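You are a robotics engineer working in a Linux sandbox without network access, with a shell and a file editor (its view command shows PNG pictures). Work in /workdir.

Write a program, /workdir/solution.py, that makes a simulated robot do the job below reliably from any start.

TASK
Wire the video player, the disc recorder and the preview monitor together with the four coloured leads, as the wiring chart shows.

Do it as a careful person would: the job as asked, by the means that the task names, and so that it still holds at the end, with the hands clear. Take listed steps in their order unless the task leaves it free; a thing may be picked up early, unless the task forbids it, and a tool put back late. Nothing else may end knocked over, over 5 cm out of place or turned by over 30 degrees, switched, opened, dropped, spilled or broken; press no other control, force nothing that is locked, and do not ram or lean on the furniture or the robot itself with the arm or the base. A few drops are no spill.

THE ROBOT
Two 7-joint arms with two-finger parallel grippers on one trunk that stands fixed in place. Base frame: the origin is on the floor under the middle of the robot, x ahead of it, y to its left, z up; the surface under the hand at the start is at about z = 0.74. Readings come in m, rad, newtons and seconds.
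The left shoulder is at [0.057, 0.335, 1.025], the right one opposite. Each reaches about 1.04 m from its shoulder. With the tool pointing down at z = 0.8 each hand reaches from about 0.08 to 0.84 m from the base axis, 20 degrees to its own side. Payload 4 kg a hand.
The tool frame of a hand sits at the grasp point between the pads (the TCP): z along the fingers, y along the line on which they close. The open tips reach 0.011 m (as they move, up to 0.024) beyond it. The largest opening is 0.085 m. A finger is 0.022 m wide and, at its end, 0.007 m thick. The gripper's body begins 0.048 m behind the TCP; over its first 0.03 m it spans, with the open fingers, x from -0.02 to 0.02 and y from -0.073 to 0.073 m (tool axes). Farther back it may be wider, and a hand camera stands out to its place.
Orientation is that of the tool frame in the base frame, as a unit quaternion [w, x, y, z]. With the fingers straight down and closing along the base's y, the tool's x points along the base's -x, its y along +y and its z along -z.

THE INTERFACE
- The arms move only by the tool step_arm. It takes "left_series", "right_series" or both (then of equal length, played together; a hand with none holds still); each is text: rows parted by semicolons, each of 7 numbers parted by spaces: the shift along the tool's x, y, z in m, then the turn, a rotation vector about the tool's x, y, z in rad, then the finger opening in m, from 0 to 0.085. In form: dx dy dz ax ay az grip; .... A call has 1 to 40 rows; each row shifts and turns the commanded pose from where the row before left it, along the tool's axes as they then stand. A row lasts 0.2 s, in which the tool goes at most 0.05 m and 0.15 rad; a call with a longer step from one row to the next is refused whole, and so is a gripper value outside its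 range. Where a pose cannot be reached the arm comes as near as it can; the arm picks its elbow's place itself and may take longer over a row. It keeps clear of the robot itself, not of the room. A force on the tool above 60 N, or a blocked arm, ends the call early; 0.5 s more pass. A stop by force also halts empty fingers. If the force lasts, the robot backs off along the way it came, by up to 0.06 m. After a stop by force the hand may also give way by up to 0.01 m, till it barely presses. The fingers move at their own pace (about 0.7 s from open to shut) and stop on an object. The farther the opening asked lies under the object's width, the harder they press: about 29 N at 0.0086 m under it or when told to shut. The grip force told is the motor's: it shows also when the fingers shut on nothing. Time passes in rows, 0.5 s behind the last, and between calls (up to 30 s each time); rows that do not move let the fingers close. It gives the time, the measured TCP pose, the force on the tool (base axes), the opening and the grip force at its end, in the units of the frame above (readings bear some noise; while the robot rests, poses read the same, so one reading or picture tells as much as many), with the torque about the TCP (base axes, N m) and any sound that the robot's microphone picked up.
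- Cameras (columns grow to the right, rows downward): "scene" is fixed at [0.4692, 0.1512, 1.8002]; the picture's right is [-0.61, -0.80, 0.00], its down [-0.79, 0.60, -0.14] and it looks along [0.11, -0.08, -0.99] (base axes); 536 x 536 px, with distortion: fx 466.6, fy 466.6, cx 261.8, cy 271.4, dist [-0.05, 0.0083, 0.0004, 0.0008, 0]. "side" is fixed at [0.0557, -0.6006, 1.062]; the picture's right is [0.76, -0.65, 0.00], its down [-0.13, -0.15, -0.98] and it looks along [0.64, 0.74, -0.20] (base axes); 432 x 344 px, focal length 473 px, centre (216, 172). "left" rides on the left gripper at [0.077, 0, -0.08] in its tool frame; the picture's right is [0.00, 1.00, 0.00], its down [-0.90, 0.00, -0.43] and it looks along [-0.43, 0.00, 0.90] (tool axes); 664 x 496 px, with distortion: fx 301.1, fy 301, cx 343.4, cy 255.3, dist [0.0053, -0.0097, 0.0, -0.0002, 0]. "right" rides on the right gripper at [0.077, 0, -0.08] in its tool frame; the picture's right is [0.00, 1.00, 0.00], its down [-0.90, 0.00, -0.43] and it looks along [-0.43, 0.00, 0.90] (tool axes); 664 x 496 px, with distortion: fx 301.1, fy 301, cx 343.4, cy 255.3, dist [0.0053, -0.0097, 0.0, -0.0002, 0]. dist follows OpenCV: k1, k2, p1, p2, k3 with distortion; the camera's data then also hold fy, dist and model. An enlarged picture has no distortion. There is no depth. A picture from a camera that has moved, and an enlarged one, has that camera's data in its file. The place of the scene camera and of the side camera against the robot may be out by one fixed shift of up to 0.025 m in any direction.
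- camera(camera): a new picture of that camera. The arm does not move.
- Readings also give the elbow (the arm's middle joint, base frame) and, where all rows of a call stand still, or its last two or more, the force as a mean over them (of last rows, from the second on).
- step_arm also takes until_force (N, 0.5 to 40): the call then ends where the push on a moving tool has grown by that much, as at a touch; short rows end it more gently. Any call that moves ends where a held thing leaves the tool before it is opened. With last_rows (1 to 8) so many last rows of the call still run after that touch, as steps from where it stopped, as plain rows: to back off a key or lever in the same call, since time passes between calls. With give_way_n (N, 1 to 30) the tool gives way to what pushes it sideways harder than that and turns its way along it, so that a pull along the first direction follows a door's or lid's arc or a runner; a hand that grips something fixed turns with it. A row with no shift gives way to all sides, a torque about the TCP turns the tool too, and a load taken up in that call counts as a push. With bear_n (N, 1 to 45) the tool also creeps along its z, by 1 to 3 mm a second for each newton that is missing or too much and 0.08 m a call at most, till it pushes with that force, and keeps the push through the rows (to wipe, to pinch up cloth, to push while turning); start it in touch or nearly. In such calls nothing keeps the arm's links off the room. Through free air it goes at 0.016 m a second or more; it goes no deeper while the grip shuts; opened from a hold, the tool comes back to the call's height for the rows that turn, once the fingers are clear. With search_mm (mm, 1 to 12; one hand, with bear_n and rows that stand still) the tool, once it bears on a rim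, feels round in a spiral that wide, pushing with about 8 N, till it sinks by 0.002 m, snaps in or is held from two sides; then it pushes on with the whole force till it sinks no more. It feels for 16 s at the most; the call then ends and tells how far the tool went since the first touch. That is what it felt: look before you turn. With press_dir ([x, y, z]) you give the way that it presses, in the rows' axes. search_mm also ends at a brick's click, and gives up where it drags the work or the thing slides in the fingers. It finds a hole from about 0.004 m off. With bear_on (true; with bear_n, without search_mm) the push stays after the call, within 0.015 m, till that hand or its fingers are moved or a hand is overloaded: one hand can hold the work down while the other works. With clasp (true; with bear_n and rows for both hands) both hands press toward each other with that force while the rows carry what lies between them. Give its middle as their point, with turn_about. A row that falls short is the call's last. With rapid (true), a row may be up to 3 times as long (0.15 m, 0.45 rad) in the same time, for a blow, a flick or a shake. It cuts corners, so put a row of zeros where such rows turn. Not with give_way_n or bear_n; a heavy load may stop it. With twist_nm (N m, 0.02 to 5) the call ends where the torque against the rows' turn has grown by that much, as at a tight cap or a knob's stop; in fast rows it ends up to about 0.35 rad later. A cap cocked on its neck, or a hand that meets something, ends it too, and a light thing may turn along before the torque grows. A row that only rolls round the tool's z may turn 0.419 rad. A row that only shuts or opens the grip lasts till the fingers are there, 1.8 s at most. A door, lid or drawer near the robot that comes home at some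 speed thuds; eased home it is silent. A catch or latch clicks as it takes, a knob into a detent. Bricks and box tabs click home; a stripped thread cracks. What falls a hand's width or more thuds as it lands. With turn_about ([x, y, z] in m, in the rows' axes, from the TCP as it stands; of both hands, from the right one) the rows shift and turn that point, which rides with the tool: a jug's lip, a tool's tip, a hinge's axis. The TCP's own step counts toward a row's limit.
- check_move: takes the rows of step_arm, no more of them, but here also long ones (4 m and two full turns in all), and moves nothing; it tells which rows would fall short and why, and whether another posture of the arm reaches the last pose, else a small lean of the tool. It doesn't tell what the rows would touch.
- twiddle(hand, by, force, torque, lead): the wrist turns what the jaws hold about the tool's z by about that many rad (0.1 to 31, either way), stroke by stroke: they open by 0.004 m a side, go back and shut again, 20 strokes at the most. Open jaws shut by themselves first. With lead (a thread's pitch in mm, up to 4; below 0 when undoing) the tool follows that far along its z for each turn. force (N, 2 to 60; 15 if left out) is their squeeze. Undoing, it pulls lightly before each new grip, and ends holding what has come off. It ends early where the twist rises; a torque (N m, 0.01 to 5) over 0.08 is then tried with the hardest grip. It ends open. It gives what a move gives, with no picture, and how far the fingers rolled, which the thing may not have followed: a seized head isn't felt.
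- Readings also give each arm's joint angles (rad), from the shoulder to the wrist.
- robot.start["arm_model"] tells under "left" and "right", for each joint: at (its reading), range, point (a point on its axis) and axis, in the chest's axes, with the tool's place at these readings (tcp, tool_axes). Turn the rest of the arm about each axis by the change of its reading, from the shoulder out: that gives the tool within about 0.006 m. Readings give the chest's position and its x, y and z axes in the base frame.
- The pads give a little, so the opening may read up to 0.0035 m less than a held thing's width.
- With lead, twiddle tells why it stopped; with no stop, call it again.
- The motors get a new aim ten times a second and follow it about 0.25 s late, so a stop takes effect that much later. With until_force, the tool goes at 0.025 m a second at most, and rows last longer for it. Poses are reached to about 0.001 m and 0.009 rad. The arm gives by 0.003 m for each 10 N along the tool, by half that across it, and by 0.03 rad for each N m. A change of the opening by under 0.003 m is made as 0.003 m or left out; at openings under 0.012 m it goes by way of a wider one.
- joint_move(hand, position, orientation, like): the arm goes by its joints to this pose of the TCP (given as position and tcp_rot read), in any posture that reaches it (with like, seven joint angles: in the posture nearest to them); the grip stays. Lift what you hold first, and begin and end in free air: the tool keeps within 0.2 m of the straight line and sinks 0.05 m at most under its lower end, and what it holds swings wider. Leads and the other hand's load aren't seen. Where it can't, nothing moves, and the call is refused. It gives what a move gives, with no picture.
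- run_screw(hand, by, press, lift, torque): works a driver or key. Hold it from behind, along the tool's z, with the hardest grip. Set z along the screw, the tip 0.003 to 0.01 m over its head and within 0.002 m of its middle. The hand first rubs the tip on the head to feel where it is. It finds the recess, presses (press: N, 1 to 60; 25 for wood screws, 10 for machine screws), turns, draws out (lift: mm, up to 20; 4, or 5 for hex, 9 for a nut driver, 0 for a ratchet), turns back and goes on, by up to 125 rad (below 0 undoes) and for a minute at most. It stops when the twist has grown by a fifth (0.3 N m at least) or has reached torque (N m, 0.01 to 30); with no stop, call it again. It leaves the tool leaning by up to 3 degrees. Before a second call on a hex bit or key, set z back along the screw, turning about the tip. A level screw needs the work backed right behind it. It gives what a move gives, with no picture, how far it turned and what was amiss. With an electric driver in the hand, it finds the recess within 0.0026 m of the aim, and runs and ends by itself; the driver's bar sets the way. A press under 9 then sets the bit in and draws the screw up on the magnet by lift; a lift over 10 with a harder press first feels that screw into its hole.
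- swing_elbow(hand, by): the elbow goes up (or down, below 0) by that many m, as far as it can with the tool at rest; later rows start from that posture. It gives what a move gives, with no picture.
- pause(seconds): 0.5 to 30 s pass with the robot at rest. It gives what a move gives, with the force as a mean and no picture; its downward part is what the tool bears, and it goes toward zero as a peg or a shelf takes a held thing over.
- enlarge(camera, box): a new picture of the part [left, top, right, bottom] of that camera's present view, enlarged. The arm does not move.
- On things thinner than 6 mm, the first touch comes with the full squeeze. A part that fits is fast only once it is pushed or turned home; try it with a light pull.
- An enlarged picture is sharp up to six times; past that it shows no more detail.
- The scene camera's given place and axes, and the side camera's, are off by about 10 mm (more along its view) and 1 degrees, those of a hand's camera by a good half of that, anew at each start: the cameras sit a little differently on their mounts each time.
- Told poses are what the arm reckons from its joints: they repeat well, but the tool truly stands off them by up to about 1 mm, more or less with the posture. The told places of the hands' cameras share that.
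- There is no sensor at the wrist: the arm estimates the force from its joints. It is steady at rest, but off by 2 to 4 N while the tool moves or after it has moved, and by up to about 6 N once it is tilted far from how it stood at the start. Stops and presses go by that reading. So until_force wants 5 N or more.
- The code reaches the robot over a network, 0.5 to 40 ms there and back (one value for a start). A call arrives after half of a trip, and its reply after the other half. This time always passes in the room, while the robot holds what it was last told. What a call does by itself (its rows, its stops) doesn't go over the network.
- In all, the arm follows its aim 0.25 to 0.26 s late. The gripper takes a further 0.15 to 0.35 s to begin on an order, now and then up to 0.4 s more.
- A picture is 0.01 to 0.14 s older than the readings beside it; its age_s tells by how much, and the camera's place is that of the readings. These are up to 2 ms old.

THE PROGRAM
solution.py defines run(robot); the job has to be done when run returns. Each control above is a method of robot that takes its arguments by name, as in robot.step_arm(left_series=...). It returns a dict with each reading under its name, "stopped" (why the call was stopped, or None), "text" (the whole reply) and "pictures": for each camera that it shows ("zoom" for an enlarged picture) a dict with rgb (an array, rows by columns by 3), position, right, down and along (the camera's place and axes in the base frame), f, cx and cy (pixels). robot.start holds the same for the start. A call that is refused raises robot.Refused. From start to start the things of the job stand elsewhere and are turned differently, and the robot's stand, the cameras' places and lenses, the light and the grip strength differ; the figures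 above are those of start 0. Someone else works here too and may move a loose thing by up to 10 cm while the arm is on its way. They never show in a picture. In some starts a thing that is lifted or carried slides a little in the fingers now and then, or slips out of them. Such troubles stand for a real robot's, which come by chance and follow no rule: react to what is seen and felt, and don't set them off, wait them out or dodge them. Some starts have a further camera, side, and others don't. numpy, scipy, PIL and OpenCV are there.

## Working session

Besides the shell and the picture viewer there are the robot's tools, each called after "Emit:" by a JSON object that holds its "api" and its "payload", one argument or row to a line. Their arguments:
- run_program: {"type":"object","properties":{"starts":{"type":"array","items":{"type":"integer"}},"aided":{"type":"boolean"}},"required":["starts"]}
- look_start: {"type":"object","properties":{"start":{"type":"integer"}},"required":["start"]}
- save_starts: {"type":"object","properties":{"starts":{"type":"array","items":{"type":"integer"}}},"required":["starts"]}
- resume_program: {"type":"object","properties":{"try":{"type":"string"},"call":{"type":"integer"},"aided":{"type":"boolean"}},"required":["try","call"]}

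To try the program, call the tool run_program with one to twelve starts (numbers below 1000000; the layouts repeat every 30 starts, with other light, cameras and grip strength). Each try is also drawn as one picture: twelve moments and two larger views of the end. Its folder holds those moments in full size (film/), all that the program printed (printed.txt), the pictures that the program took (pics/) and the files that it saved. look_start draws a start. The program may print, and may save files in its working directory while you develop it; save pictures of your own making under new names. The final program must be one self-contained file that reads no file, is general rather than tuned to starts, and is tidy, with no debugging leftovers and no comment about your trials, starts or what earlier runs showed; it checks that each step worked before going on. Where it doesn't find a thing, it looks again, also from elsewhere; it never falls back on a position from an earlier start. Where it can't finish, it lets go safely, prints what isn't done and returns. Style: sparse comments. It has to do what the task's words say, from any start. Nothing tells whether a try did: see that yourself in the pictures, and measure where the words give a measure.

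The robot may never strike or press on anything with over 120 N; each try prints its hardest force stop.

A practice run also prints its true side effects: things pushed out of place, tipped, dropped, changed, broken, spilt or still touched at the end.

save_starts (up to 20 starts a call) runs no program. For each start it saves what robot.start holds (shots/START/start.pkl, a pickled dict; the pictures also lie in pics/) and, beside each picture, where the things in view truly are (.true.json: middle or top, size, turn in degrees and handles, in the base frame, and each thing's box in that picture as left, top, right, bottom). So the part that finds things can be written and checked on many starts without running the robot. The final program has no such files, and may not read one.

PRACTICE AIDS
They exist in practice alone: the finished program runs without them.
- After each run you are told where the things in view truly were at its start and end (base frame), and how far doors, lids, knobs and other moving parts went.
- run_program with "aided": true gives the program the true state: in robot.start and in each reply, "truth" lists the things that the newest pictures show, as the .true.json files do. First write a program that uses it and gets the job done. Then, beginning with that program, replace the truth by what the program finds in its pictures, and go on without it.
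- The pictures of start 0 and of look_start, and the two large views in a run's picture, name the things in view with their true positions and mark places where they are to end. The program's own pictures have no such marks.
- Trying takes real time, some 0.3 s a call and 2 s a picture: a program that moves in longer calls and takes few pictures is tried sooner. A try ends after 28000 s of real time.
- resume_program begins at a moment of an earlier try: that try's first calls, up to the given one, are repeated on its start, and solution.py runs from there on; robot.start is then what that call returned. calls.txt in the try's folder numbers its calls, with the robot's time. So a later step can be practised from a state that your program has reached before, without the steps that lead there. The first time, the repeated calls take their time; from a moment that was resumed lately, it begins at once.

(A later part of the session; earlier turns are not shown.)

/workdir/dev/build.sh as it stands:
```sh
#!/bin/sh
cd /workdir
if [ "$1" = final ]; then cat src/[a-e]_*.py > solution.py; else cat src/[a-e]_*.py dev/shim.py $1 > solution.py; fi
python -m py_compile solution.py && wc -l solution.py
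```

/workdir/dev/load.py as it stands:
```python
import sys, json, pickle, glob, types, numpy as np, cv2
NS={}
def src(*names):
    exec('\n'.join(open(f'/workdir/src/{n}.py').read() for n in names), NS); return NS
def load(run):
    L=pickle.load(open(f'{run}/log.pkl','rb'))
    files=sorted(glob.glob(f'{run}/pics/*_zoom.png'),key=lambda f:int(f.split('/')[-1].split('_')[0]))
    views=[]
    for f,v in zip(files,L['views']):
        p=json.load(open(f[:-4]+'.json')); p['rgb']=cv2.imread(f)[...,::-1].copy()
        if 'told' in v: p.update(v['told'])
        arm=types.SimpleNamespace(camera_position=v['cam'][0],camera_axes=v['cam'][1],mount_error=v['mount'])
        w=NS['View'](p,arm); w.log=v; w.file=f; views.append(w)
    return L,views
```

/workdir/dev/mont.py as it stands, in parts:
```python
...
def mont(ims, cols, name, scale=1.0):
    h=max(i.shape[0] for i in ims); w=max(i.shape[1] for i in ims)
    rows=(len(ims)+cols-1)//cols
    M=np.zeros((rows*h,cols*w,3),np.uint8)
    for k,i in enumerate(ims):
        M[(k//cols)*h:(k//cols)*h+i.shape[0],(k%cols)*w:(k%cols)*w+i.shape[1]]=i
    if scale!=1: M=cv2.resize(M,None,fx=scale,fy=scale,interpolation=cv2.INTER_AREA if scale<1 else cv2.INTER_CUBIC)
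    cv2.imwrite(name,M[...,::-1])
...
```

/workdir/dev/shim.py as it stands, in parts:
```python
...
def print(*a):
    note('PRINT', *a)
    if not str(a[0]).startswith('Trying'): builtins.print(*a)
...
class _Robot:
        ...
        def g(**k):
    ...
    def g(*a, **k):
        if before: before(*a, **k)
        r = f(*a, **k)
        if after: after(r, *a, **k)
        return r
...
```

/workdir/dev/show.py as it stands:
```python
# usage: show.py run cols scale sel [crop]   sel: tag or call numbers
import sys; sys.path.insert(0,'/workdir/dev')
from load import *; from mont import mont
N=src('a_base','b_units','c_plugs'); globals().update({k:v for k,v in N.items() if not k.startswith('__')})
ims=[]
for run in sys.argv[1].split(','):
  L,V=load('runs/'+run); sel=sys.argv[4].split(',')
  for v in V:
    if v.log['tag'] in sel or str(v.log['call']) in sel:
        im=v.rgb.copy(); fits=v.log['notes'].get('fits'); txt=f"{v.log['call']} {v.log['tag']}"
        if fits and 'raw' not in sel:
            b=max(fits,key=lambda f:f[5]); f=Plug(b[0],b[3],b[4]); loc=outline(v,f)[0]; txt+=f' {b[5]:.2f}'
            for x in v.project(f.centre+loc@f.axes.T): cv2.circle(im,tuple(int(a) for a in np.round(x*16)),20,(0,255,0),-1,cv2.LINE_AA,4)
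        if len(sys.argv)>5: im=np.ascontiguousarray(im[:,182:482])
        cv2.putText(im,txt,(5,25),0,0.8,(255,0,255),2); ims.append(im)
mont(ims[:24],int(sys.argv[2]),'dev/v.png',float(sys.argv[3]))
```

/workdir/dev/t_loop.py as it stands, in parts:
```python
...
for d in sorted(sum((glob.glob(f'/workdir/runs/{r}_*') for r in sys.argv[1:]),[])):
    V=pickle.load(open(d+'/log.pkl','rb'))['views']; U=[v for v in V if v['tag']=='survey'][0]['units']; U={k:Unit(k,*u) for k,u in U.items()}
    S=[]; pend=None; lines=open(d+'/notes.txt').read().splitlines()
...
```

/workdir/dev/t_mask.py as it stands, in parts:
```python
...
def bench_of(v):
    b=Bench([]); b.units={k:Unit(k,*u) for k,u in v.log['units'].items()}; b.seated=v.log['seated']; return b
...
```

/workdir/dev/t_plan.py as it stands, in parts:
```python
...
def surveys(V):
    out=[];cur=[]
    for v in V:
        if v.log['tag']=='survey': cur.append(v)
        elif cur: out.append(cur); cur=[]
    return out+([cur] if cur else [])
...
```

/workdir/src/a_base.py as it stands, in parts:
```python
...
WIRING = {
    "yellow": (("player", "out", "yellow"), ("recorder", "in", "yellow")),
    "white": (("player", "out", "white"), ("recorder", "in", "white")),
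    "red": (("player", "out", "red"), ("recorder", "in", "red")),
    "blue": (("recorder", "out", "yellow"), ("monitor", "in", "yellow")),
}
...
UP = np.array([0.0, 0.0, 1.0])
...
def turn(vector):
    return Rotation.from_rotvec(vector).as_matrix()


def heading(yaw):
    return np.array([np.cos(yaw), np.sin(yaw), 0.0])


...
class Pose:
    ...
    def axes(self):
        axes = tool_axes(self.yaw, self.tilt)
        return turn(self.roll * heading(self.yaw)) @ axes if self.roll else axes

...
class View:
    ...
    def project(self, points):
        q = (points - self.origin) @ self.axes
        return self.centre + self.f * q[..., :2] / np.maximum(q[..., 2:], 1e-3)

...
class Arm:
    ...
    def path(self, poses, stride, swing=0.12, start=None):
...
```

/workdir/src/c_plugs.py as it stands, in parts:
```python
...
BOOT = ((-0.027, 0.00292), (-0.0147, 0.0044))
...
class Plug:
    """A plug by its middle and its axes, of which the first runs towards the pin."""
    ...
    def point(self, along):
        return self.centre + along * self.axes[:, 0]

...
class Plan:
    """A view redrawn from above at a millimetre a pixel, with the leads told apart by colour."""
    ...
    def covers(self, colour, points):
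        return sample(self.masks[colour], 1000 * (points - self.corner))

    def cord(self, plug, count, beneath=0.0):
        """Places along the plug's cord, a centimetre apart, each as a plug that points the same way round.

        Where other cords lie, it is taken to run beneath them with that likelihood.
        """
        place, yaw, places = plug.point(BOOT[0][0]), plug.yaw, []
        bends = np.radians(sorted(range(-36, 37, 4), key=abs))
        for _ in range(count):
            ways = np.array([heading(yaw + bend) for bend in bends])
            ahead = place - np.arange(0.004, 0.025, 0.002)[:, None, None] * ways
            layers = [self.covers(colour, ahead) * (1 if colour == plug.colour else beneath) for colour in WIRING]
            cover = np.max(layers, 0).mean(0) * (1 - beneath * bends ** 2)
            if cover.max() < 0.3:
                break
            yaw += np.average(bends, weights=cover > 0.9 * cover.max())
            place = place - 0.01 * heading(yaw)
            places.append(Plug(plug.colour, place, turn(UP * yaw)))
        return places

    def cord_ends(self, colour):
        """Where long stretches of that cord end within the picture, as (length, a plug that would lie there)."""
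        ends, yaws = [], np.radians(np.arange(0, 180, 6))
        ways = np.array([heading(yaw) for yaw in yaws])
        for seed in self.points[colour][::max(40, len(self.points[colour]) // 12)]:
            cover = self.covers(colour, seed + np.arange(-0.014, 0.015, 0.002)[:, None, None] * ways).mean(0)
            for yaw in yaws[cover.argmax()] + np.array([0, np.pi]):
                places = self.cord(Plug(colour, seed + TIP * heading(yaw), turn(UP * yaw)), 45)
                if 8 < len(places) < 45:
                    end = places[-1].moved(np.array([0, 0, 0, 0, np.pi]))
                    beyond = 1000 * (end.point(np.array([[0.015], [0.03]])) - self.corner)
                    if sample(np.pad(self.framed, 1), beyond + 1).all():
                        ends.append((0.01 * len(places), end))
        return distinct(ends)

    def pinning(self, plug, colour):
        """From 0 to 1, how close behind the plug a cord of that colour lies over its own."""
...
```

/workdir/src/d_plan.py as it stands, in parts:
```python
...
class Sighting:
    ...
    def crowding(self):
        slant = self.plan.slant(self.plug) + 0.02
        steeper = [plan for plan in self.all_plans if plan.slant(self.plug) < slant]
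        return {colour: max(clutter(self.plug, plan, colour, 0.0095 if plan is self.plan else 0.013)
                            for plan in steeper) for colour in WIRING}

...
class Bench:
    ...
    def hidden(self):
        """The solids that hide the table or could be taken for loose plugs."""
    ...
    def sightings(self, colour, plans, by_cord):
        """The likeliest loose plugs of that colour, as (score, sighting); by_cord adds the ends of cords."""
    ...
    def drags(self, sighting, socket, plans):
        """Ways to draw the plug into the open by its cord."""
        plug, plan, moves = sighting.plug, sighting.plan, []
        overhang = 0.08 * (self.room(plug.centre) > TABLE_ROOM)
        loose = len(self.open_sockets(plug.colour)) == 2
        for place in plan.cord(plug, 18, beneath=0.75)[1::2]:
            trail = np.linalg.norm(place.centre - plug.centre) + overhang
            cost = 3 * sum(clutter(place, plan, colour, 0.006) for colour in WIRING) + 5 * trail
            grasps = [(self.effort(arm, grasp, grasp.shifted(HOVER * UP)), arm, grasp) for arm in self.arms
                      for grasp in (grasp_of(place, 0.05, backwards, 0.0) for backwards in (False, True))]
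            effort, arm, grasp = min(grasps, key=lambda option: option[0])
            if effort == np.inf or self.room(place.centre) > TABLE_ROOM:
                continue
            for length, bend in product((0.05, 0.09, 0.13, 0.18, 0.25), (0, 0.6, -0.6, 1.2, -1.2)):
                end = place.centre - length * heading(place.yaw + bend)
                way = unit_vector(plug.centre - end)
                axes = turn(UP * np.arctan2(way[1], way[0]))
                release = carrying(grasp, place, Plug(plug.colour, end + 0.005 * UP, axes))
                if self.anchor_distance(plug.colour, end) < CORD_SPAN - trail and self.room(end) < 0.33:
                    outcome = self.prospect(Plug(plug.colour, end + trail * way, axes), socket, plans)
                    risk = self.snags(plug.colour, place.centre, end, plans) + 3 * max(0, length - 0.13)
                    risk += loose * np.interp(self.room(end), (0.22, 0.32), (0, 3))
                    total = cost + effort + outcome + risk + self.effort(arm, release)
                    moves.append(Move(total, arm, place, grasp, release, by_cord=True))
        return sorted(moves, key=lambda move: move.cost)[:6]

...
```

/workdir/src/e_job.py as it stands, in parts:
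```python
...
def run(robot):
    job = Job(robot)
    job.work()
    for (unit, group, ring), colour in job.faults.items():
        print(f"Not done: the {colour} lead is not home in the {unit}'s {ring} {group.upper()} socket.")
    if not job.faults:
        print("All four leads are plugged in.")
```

```bash
cd /workdir; python dev/t_plan.py 1 033_start77:390:422:454:467; cp dev/v.png dev/v1.png; python dev/show.py 033_start77 3 0.6 385,386,390,393,425,458,467,raw
```

```text
(no output)
```

View /workdir/dev/v1.png

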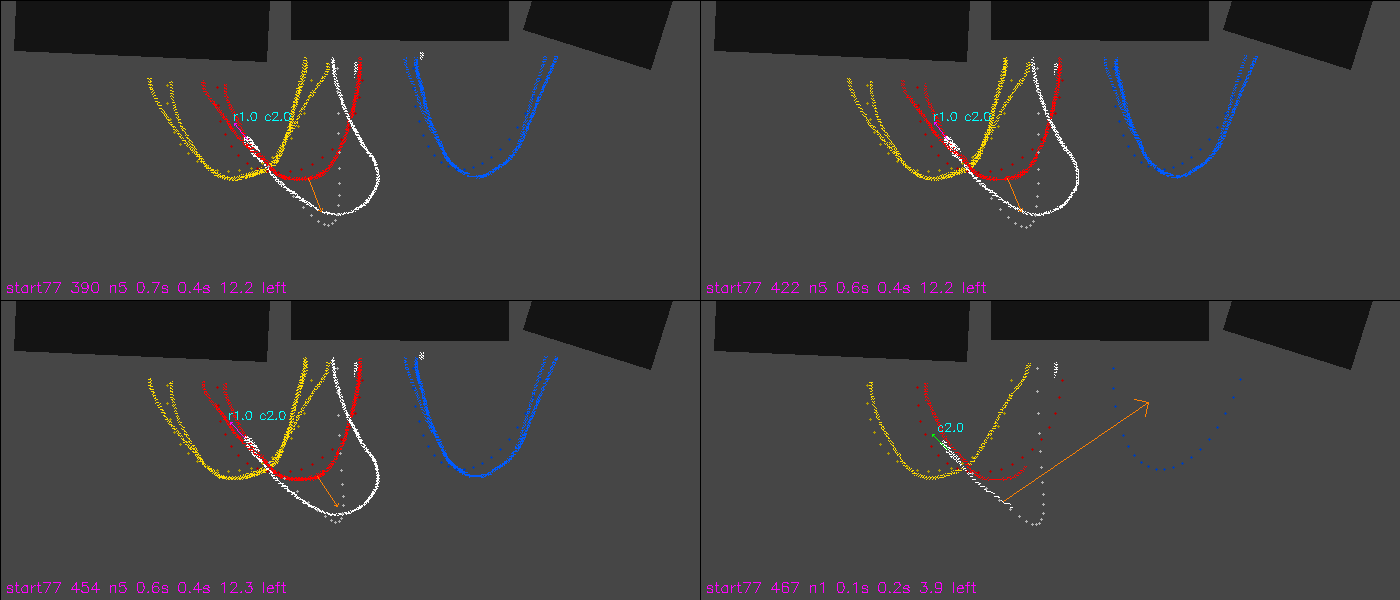

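View /workdir/dev/v.png

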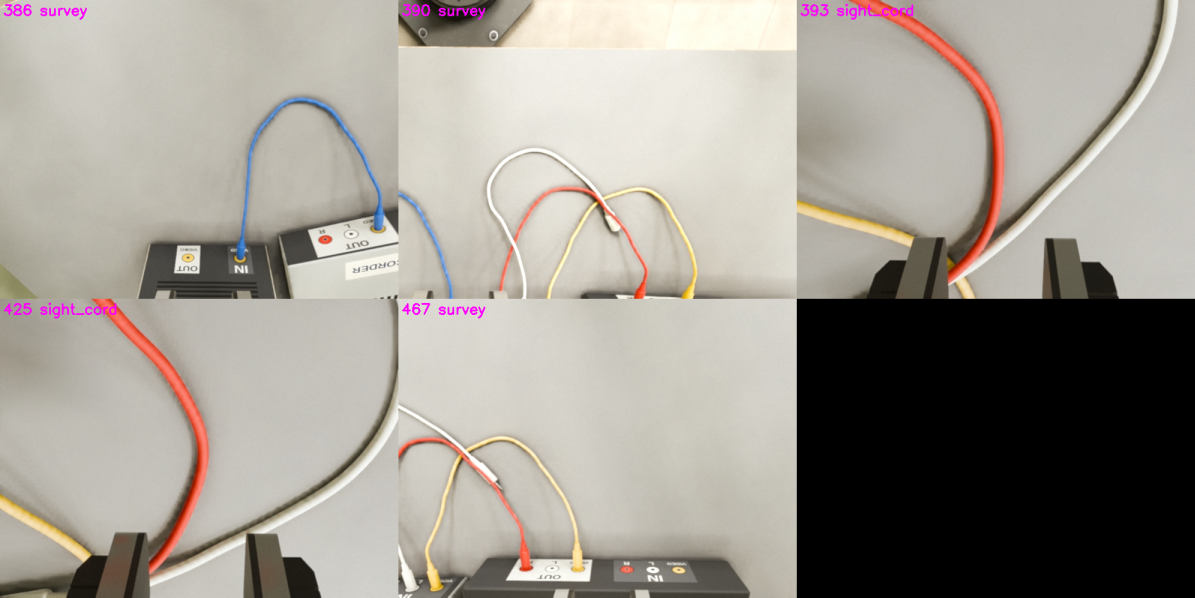

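```bash
cd /workdir; cat dev/t_trace.py; cat dev/t_diff.py; cat dev/ed.py
```

```text
# traces with and without 'beneath' at surveys that were followed by a drag
import sys; sys.path.insert(0,'/workdir/dev')
from t_plan import *
import re
ims=[]
for run in sys.argv[2:]:
    calls=[(int(m[1]),m[2]) for l in open(f'runs/{run}/notes.txt') if (m:=re.match(r'\[\s*(\d+).*MOVE \w+ (\w+).*drag',l))]
    L,V=load('runs/'+run); GG=surveys(V)
    for call,colour in calls[:4]:
        G=[g for g in GG if g[-1].log['call']<=call][-1]; G=[v for v in G if v.log['call']>call-24][-9:]
        b=bench_of(G[0]); plans=[Plan(v,b.hidden()) for v in G]
        S=[s for _,s in b.sightings(colour,plans,True)]
        if not S: continue
        s=max(S,key=lambda s:sum(s.crowding.values())+sum(s.pinning.values())); p=s.plan
        c=s.plug.point(-0.07); g=np.dstack(np.meshgrid(np.arange(-150,150),np.arange(-150,150)))*0.0008
        W=c+g[...,:1]*[0,-1,0]+g[...,1:]*[-1,0,0]; im=cv2.remap(p.view.rgb,p.view.project(W).astype(np.float32),None,cv2.INTER_LINEAR)
        T=lambda q:(int(150-(q[1]-c[1])/0.0008),int(150-(q[0]-c[0])/0.0008))
        for q in p.cord(s.plug,18): cv2.circle(im,T(q.centre),4,(255,0,255),1)
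        for q in p.cord(s.plug,18,0.75): cv2.circle(im,T(q.centre),2,(0,160,0),-1)
        cv2.putText(im,f"{run[1:3]}_{run[9:]} {call} {colour}",(3,14),0,0.5,(0,0,0),1); ims.append(im)
mont(ims[:36],6,'dev/v.png',float(sys.argv[1]))
import sys; sys.path.insert(0,'/workdir/dev')
from t_plan import *
import re
from multiprocessing import Pool
def one(run):
    lines=open(f'runs/{run}/notes.txt').read().splitlines(); out=[]
    L,V=load('runs/'+run); last=0
    for i,l in enumerate(lines):
        m=re.match(r'\[\s*(\d+).*survey (\d+) views',l)
        if not m: continue
        G=[v for v in V if v.log['tag']=='survey' and v.log['call']<=int(m[1])][-int(m[2]):]
        old=next((mm for k in lines[i:] if (mm:=re.search(r"MOVE \w+ (\w).* -> \('(\w+)",k))),None)
        if not old: continue
        b=bench_of(G[0]); b.arms=[FakeArm('left'),FakeArm('right')]
        plans=[Plan(v,b.hidden()) for v in G]
        S=[s for c in COL if b.open_sockets(c) for _,s in b.sightings(c,plans,len(G)>3)]
        M=list(islice(b.moves(S,plans),1))
        n=lambda c,k:c+{'drag':'~','relay':'>','player':'P','recorder':'R','monitor':'M'}[k]
        o=n(old[1],old[2]); w=n(M[0].plug.colour[0],M[0].socket[0] if M[0].socket else 'drag' if M[0].by_cord else 'relay') if M else '-'
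        out.append(o if o==w else f'{o}[{w} {M[0].cost if M else 0:.1f}]')
        if len(out)>=9: break
    return run+' '+' '.join(out)
if __name__=='__main__':
    for r in Pool(6).imap(one,sys.argv[1:]): print(r)
class F:
    def __init__(s,path): s.path='/workdir/'+path; s.s=open(s.path).read()
    def __enter__(s): return s
    def __exit__(s,t,*a):
        if t is None: open(s.path,'w').write(s.s)
    def sub(s,old,new):
        assert s.s.count(old)==1,(old,s.s.count(old)); s.s=s.s.replace(old,new)
    def between(s,a,b,new):
        i=s.s.index(a); j=s.s.index(b,i) if b else len(s.s); s.s=s.s[:i]+new+s.s[j:]
```

```bash
cd /workdir; cp -r src src_033; python - <<'E'
import sys; sys.path.insert(0,'dev'); from ed import F
with F('src/c_plugs.py') as f:
    f.sub('''            layers = [self.covers(colour, ahead) * (1 if colour == plug.colour else beneath) for colour in WIRING]
            cover = np.max(layers, 0).mean(0) * (1 - beneath * bends ** 2)
''','''            own = self.covers(plug.colour, ahead)
            if own.mean(0).max() < 0.5:
                own = np.max([own, *(beneath * self.covers(colour, ahead) for colour in WIRING)], 0)
            cover = own.mean(0) * (1 - beneath * bends ** 2)
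''')
    f.sub("        Where other cords lie, it is taken to run beneath them with that likelihood.\n","        Where it is lost among other cords, it is taken to run beneath them with that likelihood.\n")
E
cat > dev/t_trace2.py <<'E'
# old (magenta) and new (green) traces at surveys that were followed by a drag
import sys; sys.path.insert(0,'/workdir/dev')
from t_plan import *
import re, glob
from multiprocessing import Pool
def old(self, plug, count, beneath=0.75):
        place, yaw, places = plug.point(BOOT[0][0]), plug.yaw, []
        bends = np.radians(sorted(range(-36, 37, 4), key=abs))
        for _ in range(count):
            ways = np.array([heading(yaw + bend) for bend in bends])
            ahead = place - np.arange(0.004, 0.025, 0.002)[:, None, None] * ways
            layers = [self.covers(colour, ahead) * (1 if colour == plug.colour else beneath) for colour in WIRING]
            cover = np.max(layers, 0).mean(0) * (1 - beneath * bends ** 2)
            if cover.max() < 0.3:
                break
            yaw += np.average(bends, weights=cover > 0.9 * cover.max())
            place = place - 0.01 * heading(yaw)
            places.append(Plug(plug.colour, place, turn(UP * yaw)))
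        return places
def one(run):
    ims=[]
    calls=[(int(m[1]),m[2]) for l in open(f'runs/{run}/notes.txt') if (m:=re.match(r'\[\s*(\d+).*MOVE \w+ (\w+).*drag',l))]
    if not calls: return []
    try: L,V=load('runs/'+run); GG=surveys(V)
    except Exception as e: return []
    for call,colour in calls[:3]:
      try:
        G=[g for g in GG if g[-1].log['call']<=call][-1]; G=[v for v in G if v.log['call']>call-14][-9:]
        b=bench_of(G[0]); plans=[Plan(v,b.hidden()) for v in G]
        S=[s for _,s in b.sightings(colour,plans,True)]
        if not S: continue
        s=max(S,key=lambda s:sum(s.crowding.values())+sum(s.pinning.values())); p=s.plan
        c=s.plug.point(-0.07); g=np.dstack(np.meshgrid(np.arange(-130,130),np.arange(-130,130)))*0.0009
        W=c+g[...,:1]*[0,-1,0]+g[...,1:]*[-1,0,0]; im=cv2.remap(p.view.rgb,p.view.project(W).astype(np.float32),None,cv2.INTER_LINEAR)
        T=lambda q:(int(130-(q[1]-c[1])/0.0009),int(130-(q[0]-c[0])/0.0009))
        A,B=old(p,s.plug,18),p.cord(s.plug,18,0.75)
        for q in A: cv2.circle(im,T(q.centre),4,(255,0,255),1)
        for q in B: cv2.circle(im,T(q.centre),2,(0,160,0),-1)
        d=abs(len(A)-len(B))*0.003+max([np.linalg.norm(a.centre-b.centre) for a,b in zip(A,B)],default=0)
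        cv2.putText(im,f"{run[1:3]}_{run[9:]} {call} {colour}",(3,14),0,0.5,(0,0,0),1); ims.append((d,im))
      except Exception as e: print(run,call,repr(e))
    return ims
if __name__=='__main__':
    runs=sorted(r.split('/')[1] for r in glob.glob('runs/0*') if r[5:8]>='024' and glob.glob(r+'/log.pkl'))
    ims=sum(Pool(6).map(one,runs),[]); ims.sort(key=lambda e:-e[0]); print(len(ims),[round(d,3) for d,_ in ims[:20]])
    mont([im for _,im in ims[:18]],6,'dev/v.png',1)
E
python dev/t_trace2.py
```

```text
91 [np.float64(0.114), np.float64(0.113), np.float64(0.063), np.float64(0.005), np.float64(0.001), np.float64(0.001), np.float64(0.001), np.float64(0.001), np.float64(0.0), np.float64(0.0), np.float64(0.0), np.float64(0.0), np.float64(0.0), np.float64(0.0), np.float64(0.0), np.float64(0.0), np.float64(0.0), np.float64(0.0), np.float64(0.0), np.float64(0.0)]
```

View /workdir/dev/v.png

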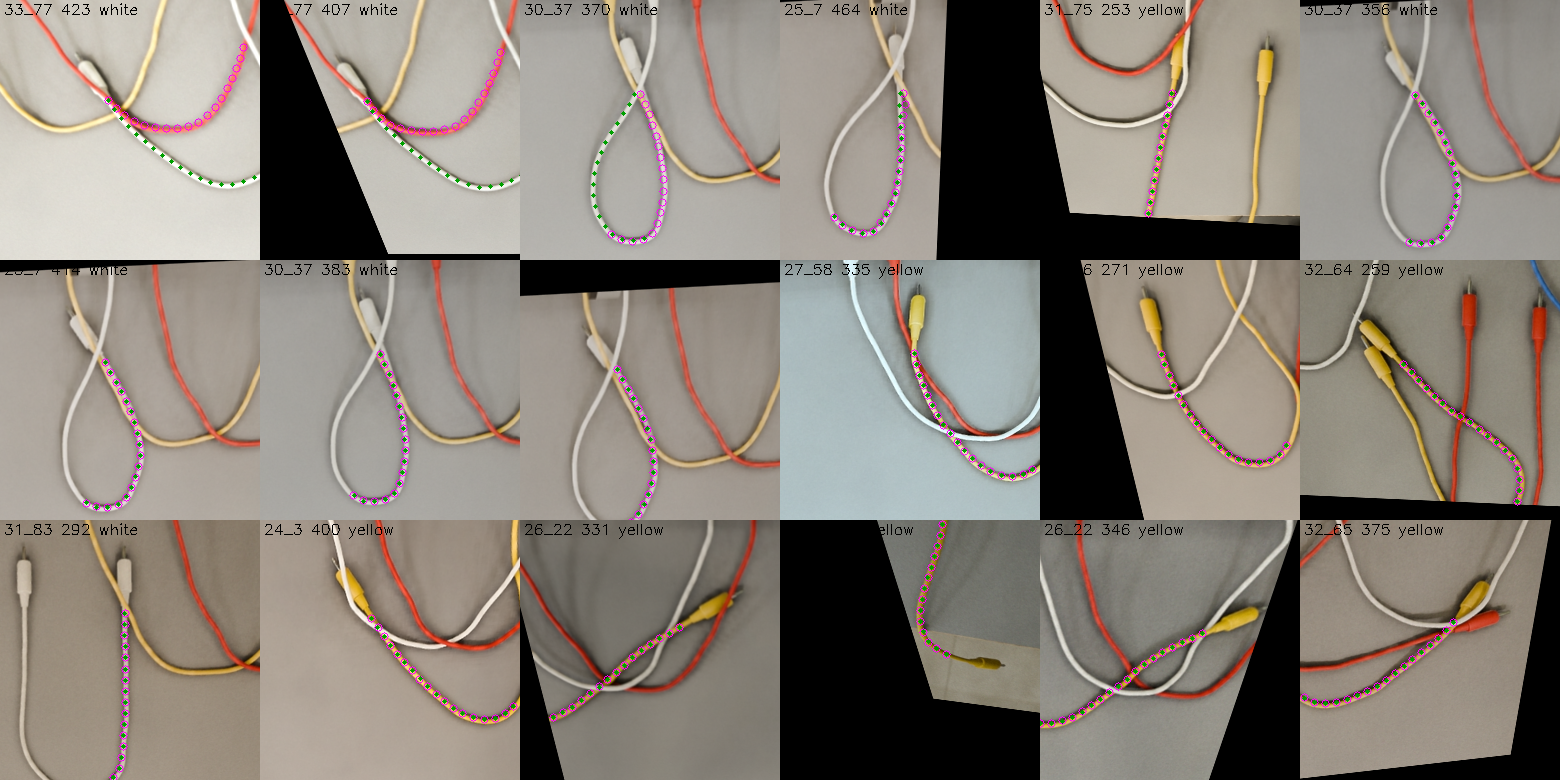

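```bash
cd /workdir; cp src_033/c_plugs.py src/c_plugs.py; sed -i 's/p.cord(s.plug,18,0.75)/p.cord(s.plug,18,float(sys.argv[1]))/' dev/t_trace2.py; for b in 0.45 0.55 0.65; do python dev/t_trace2.py $b | sed 's/np.float64//g'; python -c "
import cv2; im=cv2.imread('dev/v.png'); cv2.imwrite('/tmp/tr_$b.png', im[:260])"; done; python -c "
import cv2,numpy as np; cv2.imwrite('dev/v.png', np.vstack([cv2.imread(f'/tmp/tr_{b}.png') for b in (0.45,0.55,0.65)]))"
```

```text
91 [(0.114), (0.114), (0.113), (0.063), (0.005), (0.003), (0.002), (0.001), (0.001), (0.001), (0.001), (0.001), (0.001), (0.001), (0.001), (0.001), (0.001), (0.001), (0.0), (0.0)]
91 [(0.114), (0.114), (0.113), (0.063), (0.005), (0.002), (0.001), (0.001), (0.001), (0.001), (0.001), (0.001), (0.001), (0.001), (0.001), (0.001), (0.0), (0.0), (0.0), (0.0)]
91 [(0.114), (0.113), (0.063), (0.005), (0.002), (0.001), (0.001), (0.001), (0.001), (0.001), (0.001), (0.001), (0.0), (0.0), (0.0), (0.0), (0.0), (0.0), (0.0), (0.0)]
```

View /workdir/dev/v.png

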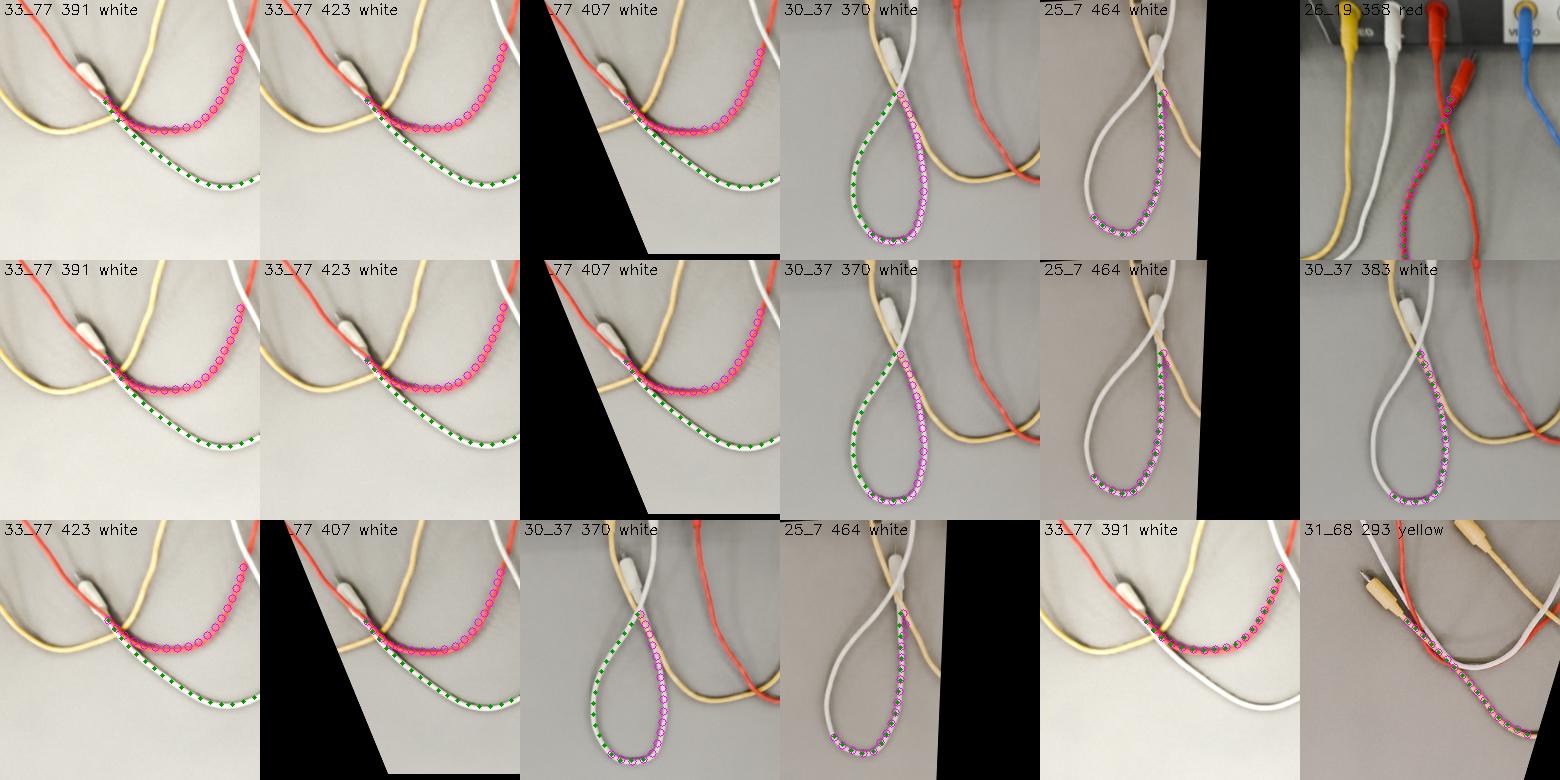

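```bash
cd /workdir; python - <<'E'
import sys; sys.path.insert(0,'dev'); from ed import F
with F('src/c_plugs.py') as f:
    f.sub('''    def cord_ends(self, colour):''','''    def bare_cord(self, plug):
        """Places behind the plug where its cord lies bare."""
        across = np.arange(-0.003, 0.0031, 0.001)[:, None]
        for beneath in (0.75, 0.45):
            places = [place for place in self.cord(plug, 18, beneath)[1::2]
                      if self.covers(plug.colour, place.centre + across * place.axes[:, 1]).max() > 0.5]
            if len(places) > 4:
                break
        return places

    def cord_ends(self, colour):''')
with F('src/d_plan.py') as f:
    f.sub("for place in plan.cord(plug, 18, beneath=0.75)[1::2]:","for place in plan.bare_cord(plug):")
E
sed -i 's/A,B=old(p,s.plug,18),p.cord(s.plug,18,float(sys.argv\[1\]))/A,B=old(p,s.plug,18)[1::2],p.bare_cord(s.plug)/' dev/t_trace2.py; python dev/t_trace2.py | sed 's/np.float64//g'
```

```text
91 [(0.114), (0.114), (0.113), (0.023), (0.023), (0.023), (0.023), (0.023), (0.023), (0.023), (0.023), (0.023), (0.023), (0.023), (0.003), (0.0), (0.0), (0.0), (0.0), (0.0)]
```

View /workdir/dev/v.png

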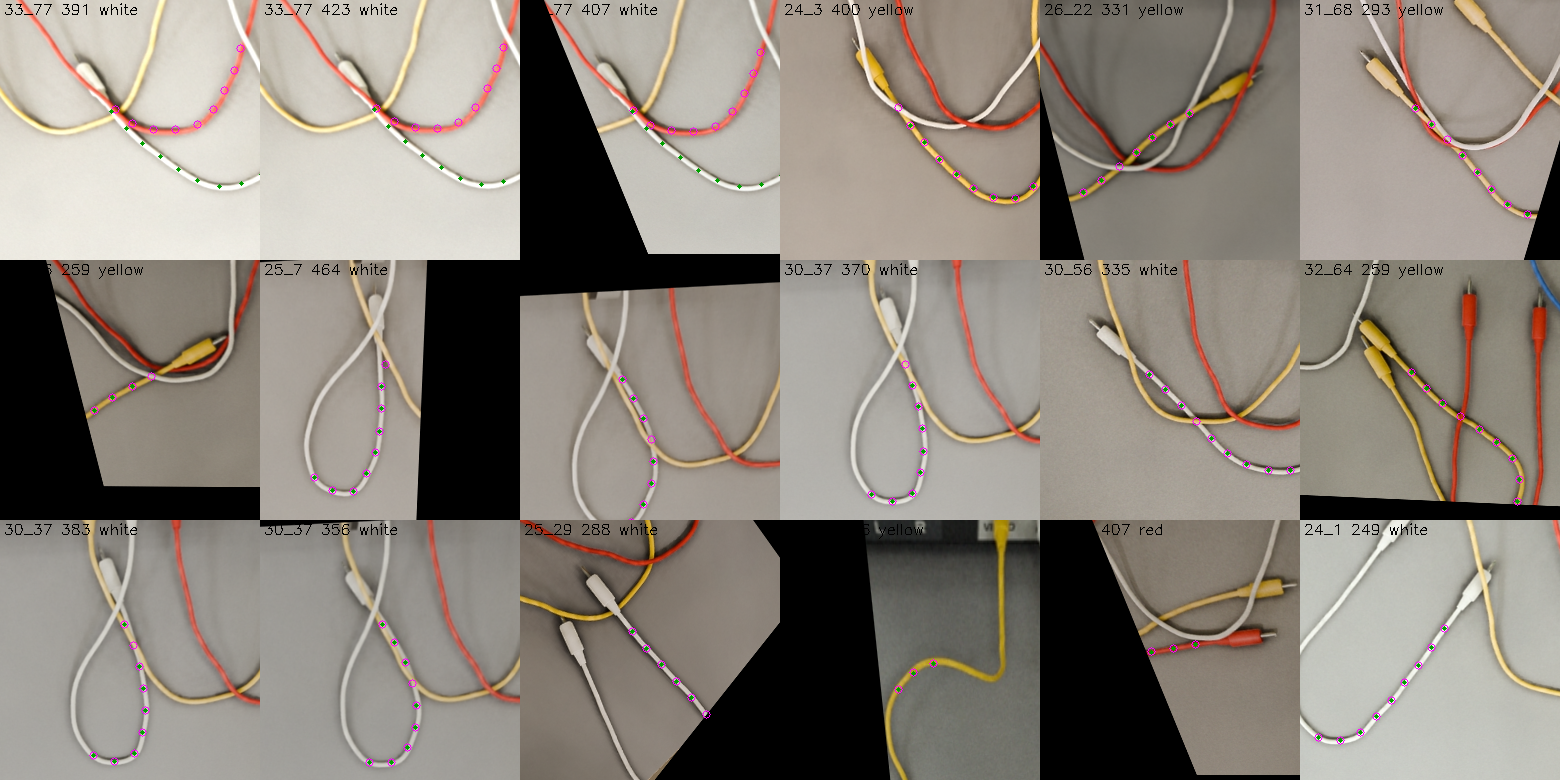

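```bash
cd /workdir; dev/build.sh final; awk 'length>120 {print FILENAME": "FNR}' solution.py; python -m pyflakes solution.py 2>&1 | head; python - <<'E'
import ast,re,collections
s=open('solution.py').read(); t=ast.parse(s)
names=[n.name for n in ast.walk(t) if isinstance(n,(ast.FunctionDef,ast.ClassDef))]+[x.id for n in t.body if isinstance(n,ast.Assign) for x in n.targets if isinstance(x,ast.Name)]+[a.name for n in t.body if isinstance(n,(ast.Import,ast.ImportFrom)) for a in n.names]
print([n for n in names if len(re.findall(r'\b'+re.escape(n)+r'\b',s))<2])
attrs=set(re.findall(r'self\.(\w+)\s*(?:,|=)',s)); print([a for a in attrs if len(re.findall(r'\.'+a+r'\b',s))<2])
E
grep -n "open(\|pickle\|truth" solution.py; grep -n "#" solution.py
```

```text
1491 solution.py
python3.13: No module named pyflakes
['numpy']
['drags', 'relays']
13:# The wiring chart: lead -> its two sockets as (unit, group, ring colour).
21:# Width, depth, height of each unit, and its sockets' places to the left of its middle.
33:# The openings that the fingers show on a plug and on a cord.
387:    # The two decks have much the same panel; the recorder is the one next to the monitor.
442:# A plug's convex parts, each as circles (place along the axis, radius).
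602:        # Wide tawny patches are the floor beyond the table's edge.
710:# The nearly shut hand as balls (x, y, z, radius) in the tool frame.
721:# How far the table reaches in front of the units, at the least.
1000:            # A plug is harder to draw free once its lead's other end is in.
1040:# Each as bearing, and the hand's place ahead, aside and up.
1043:# Each as yaw, tilt, distance and rise.
1060:    # Getting about
1117:    # The units
1186:    # Choosing
1213:    # Handling a plug
1424:    # The whole job
```

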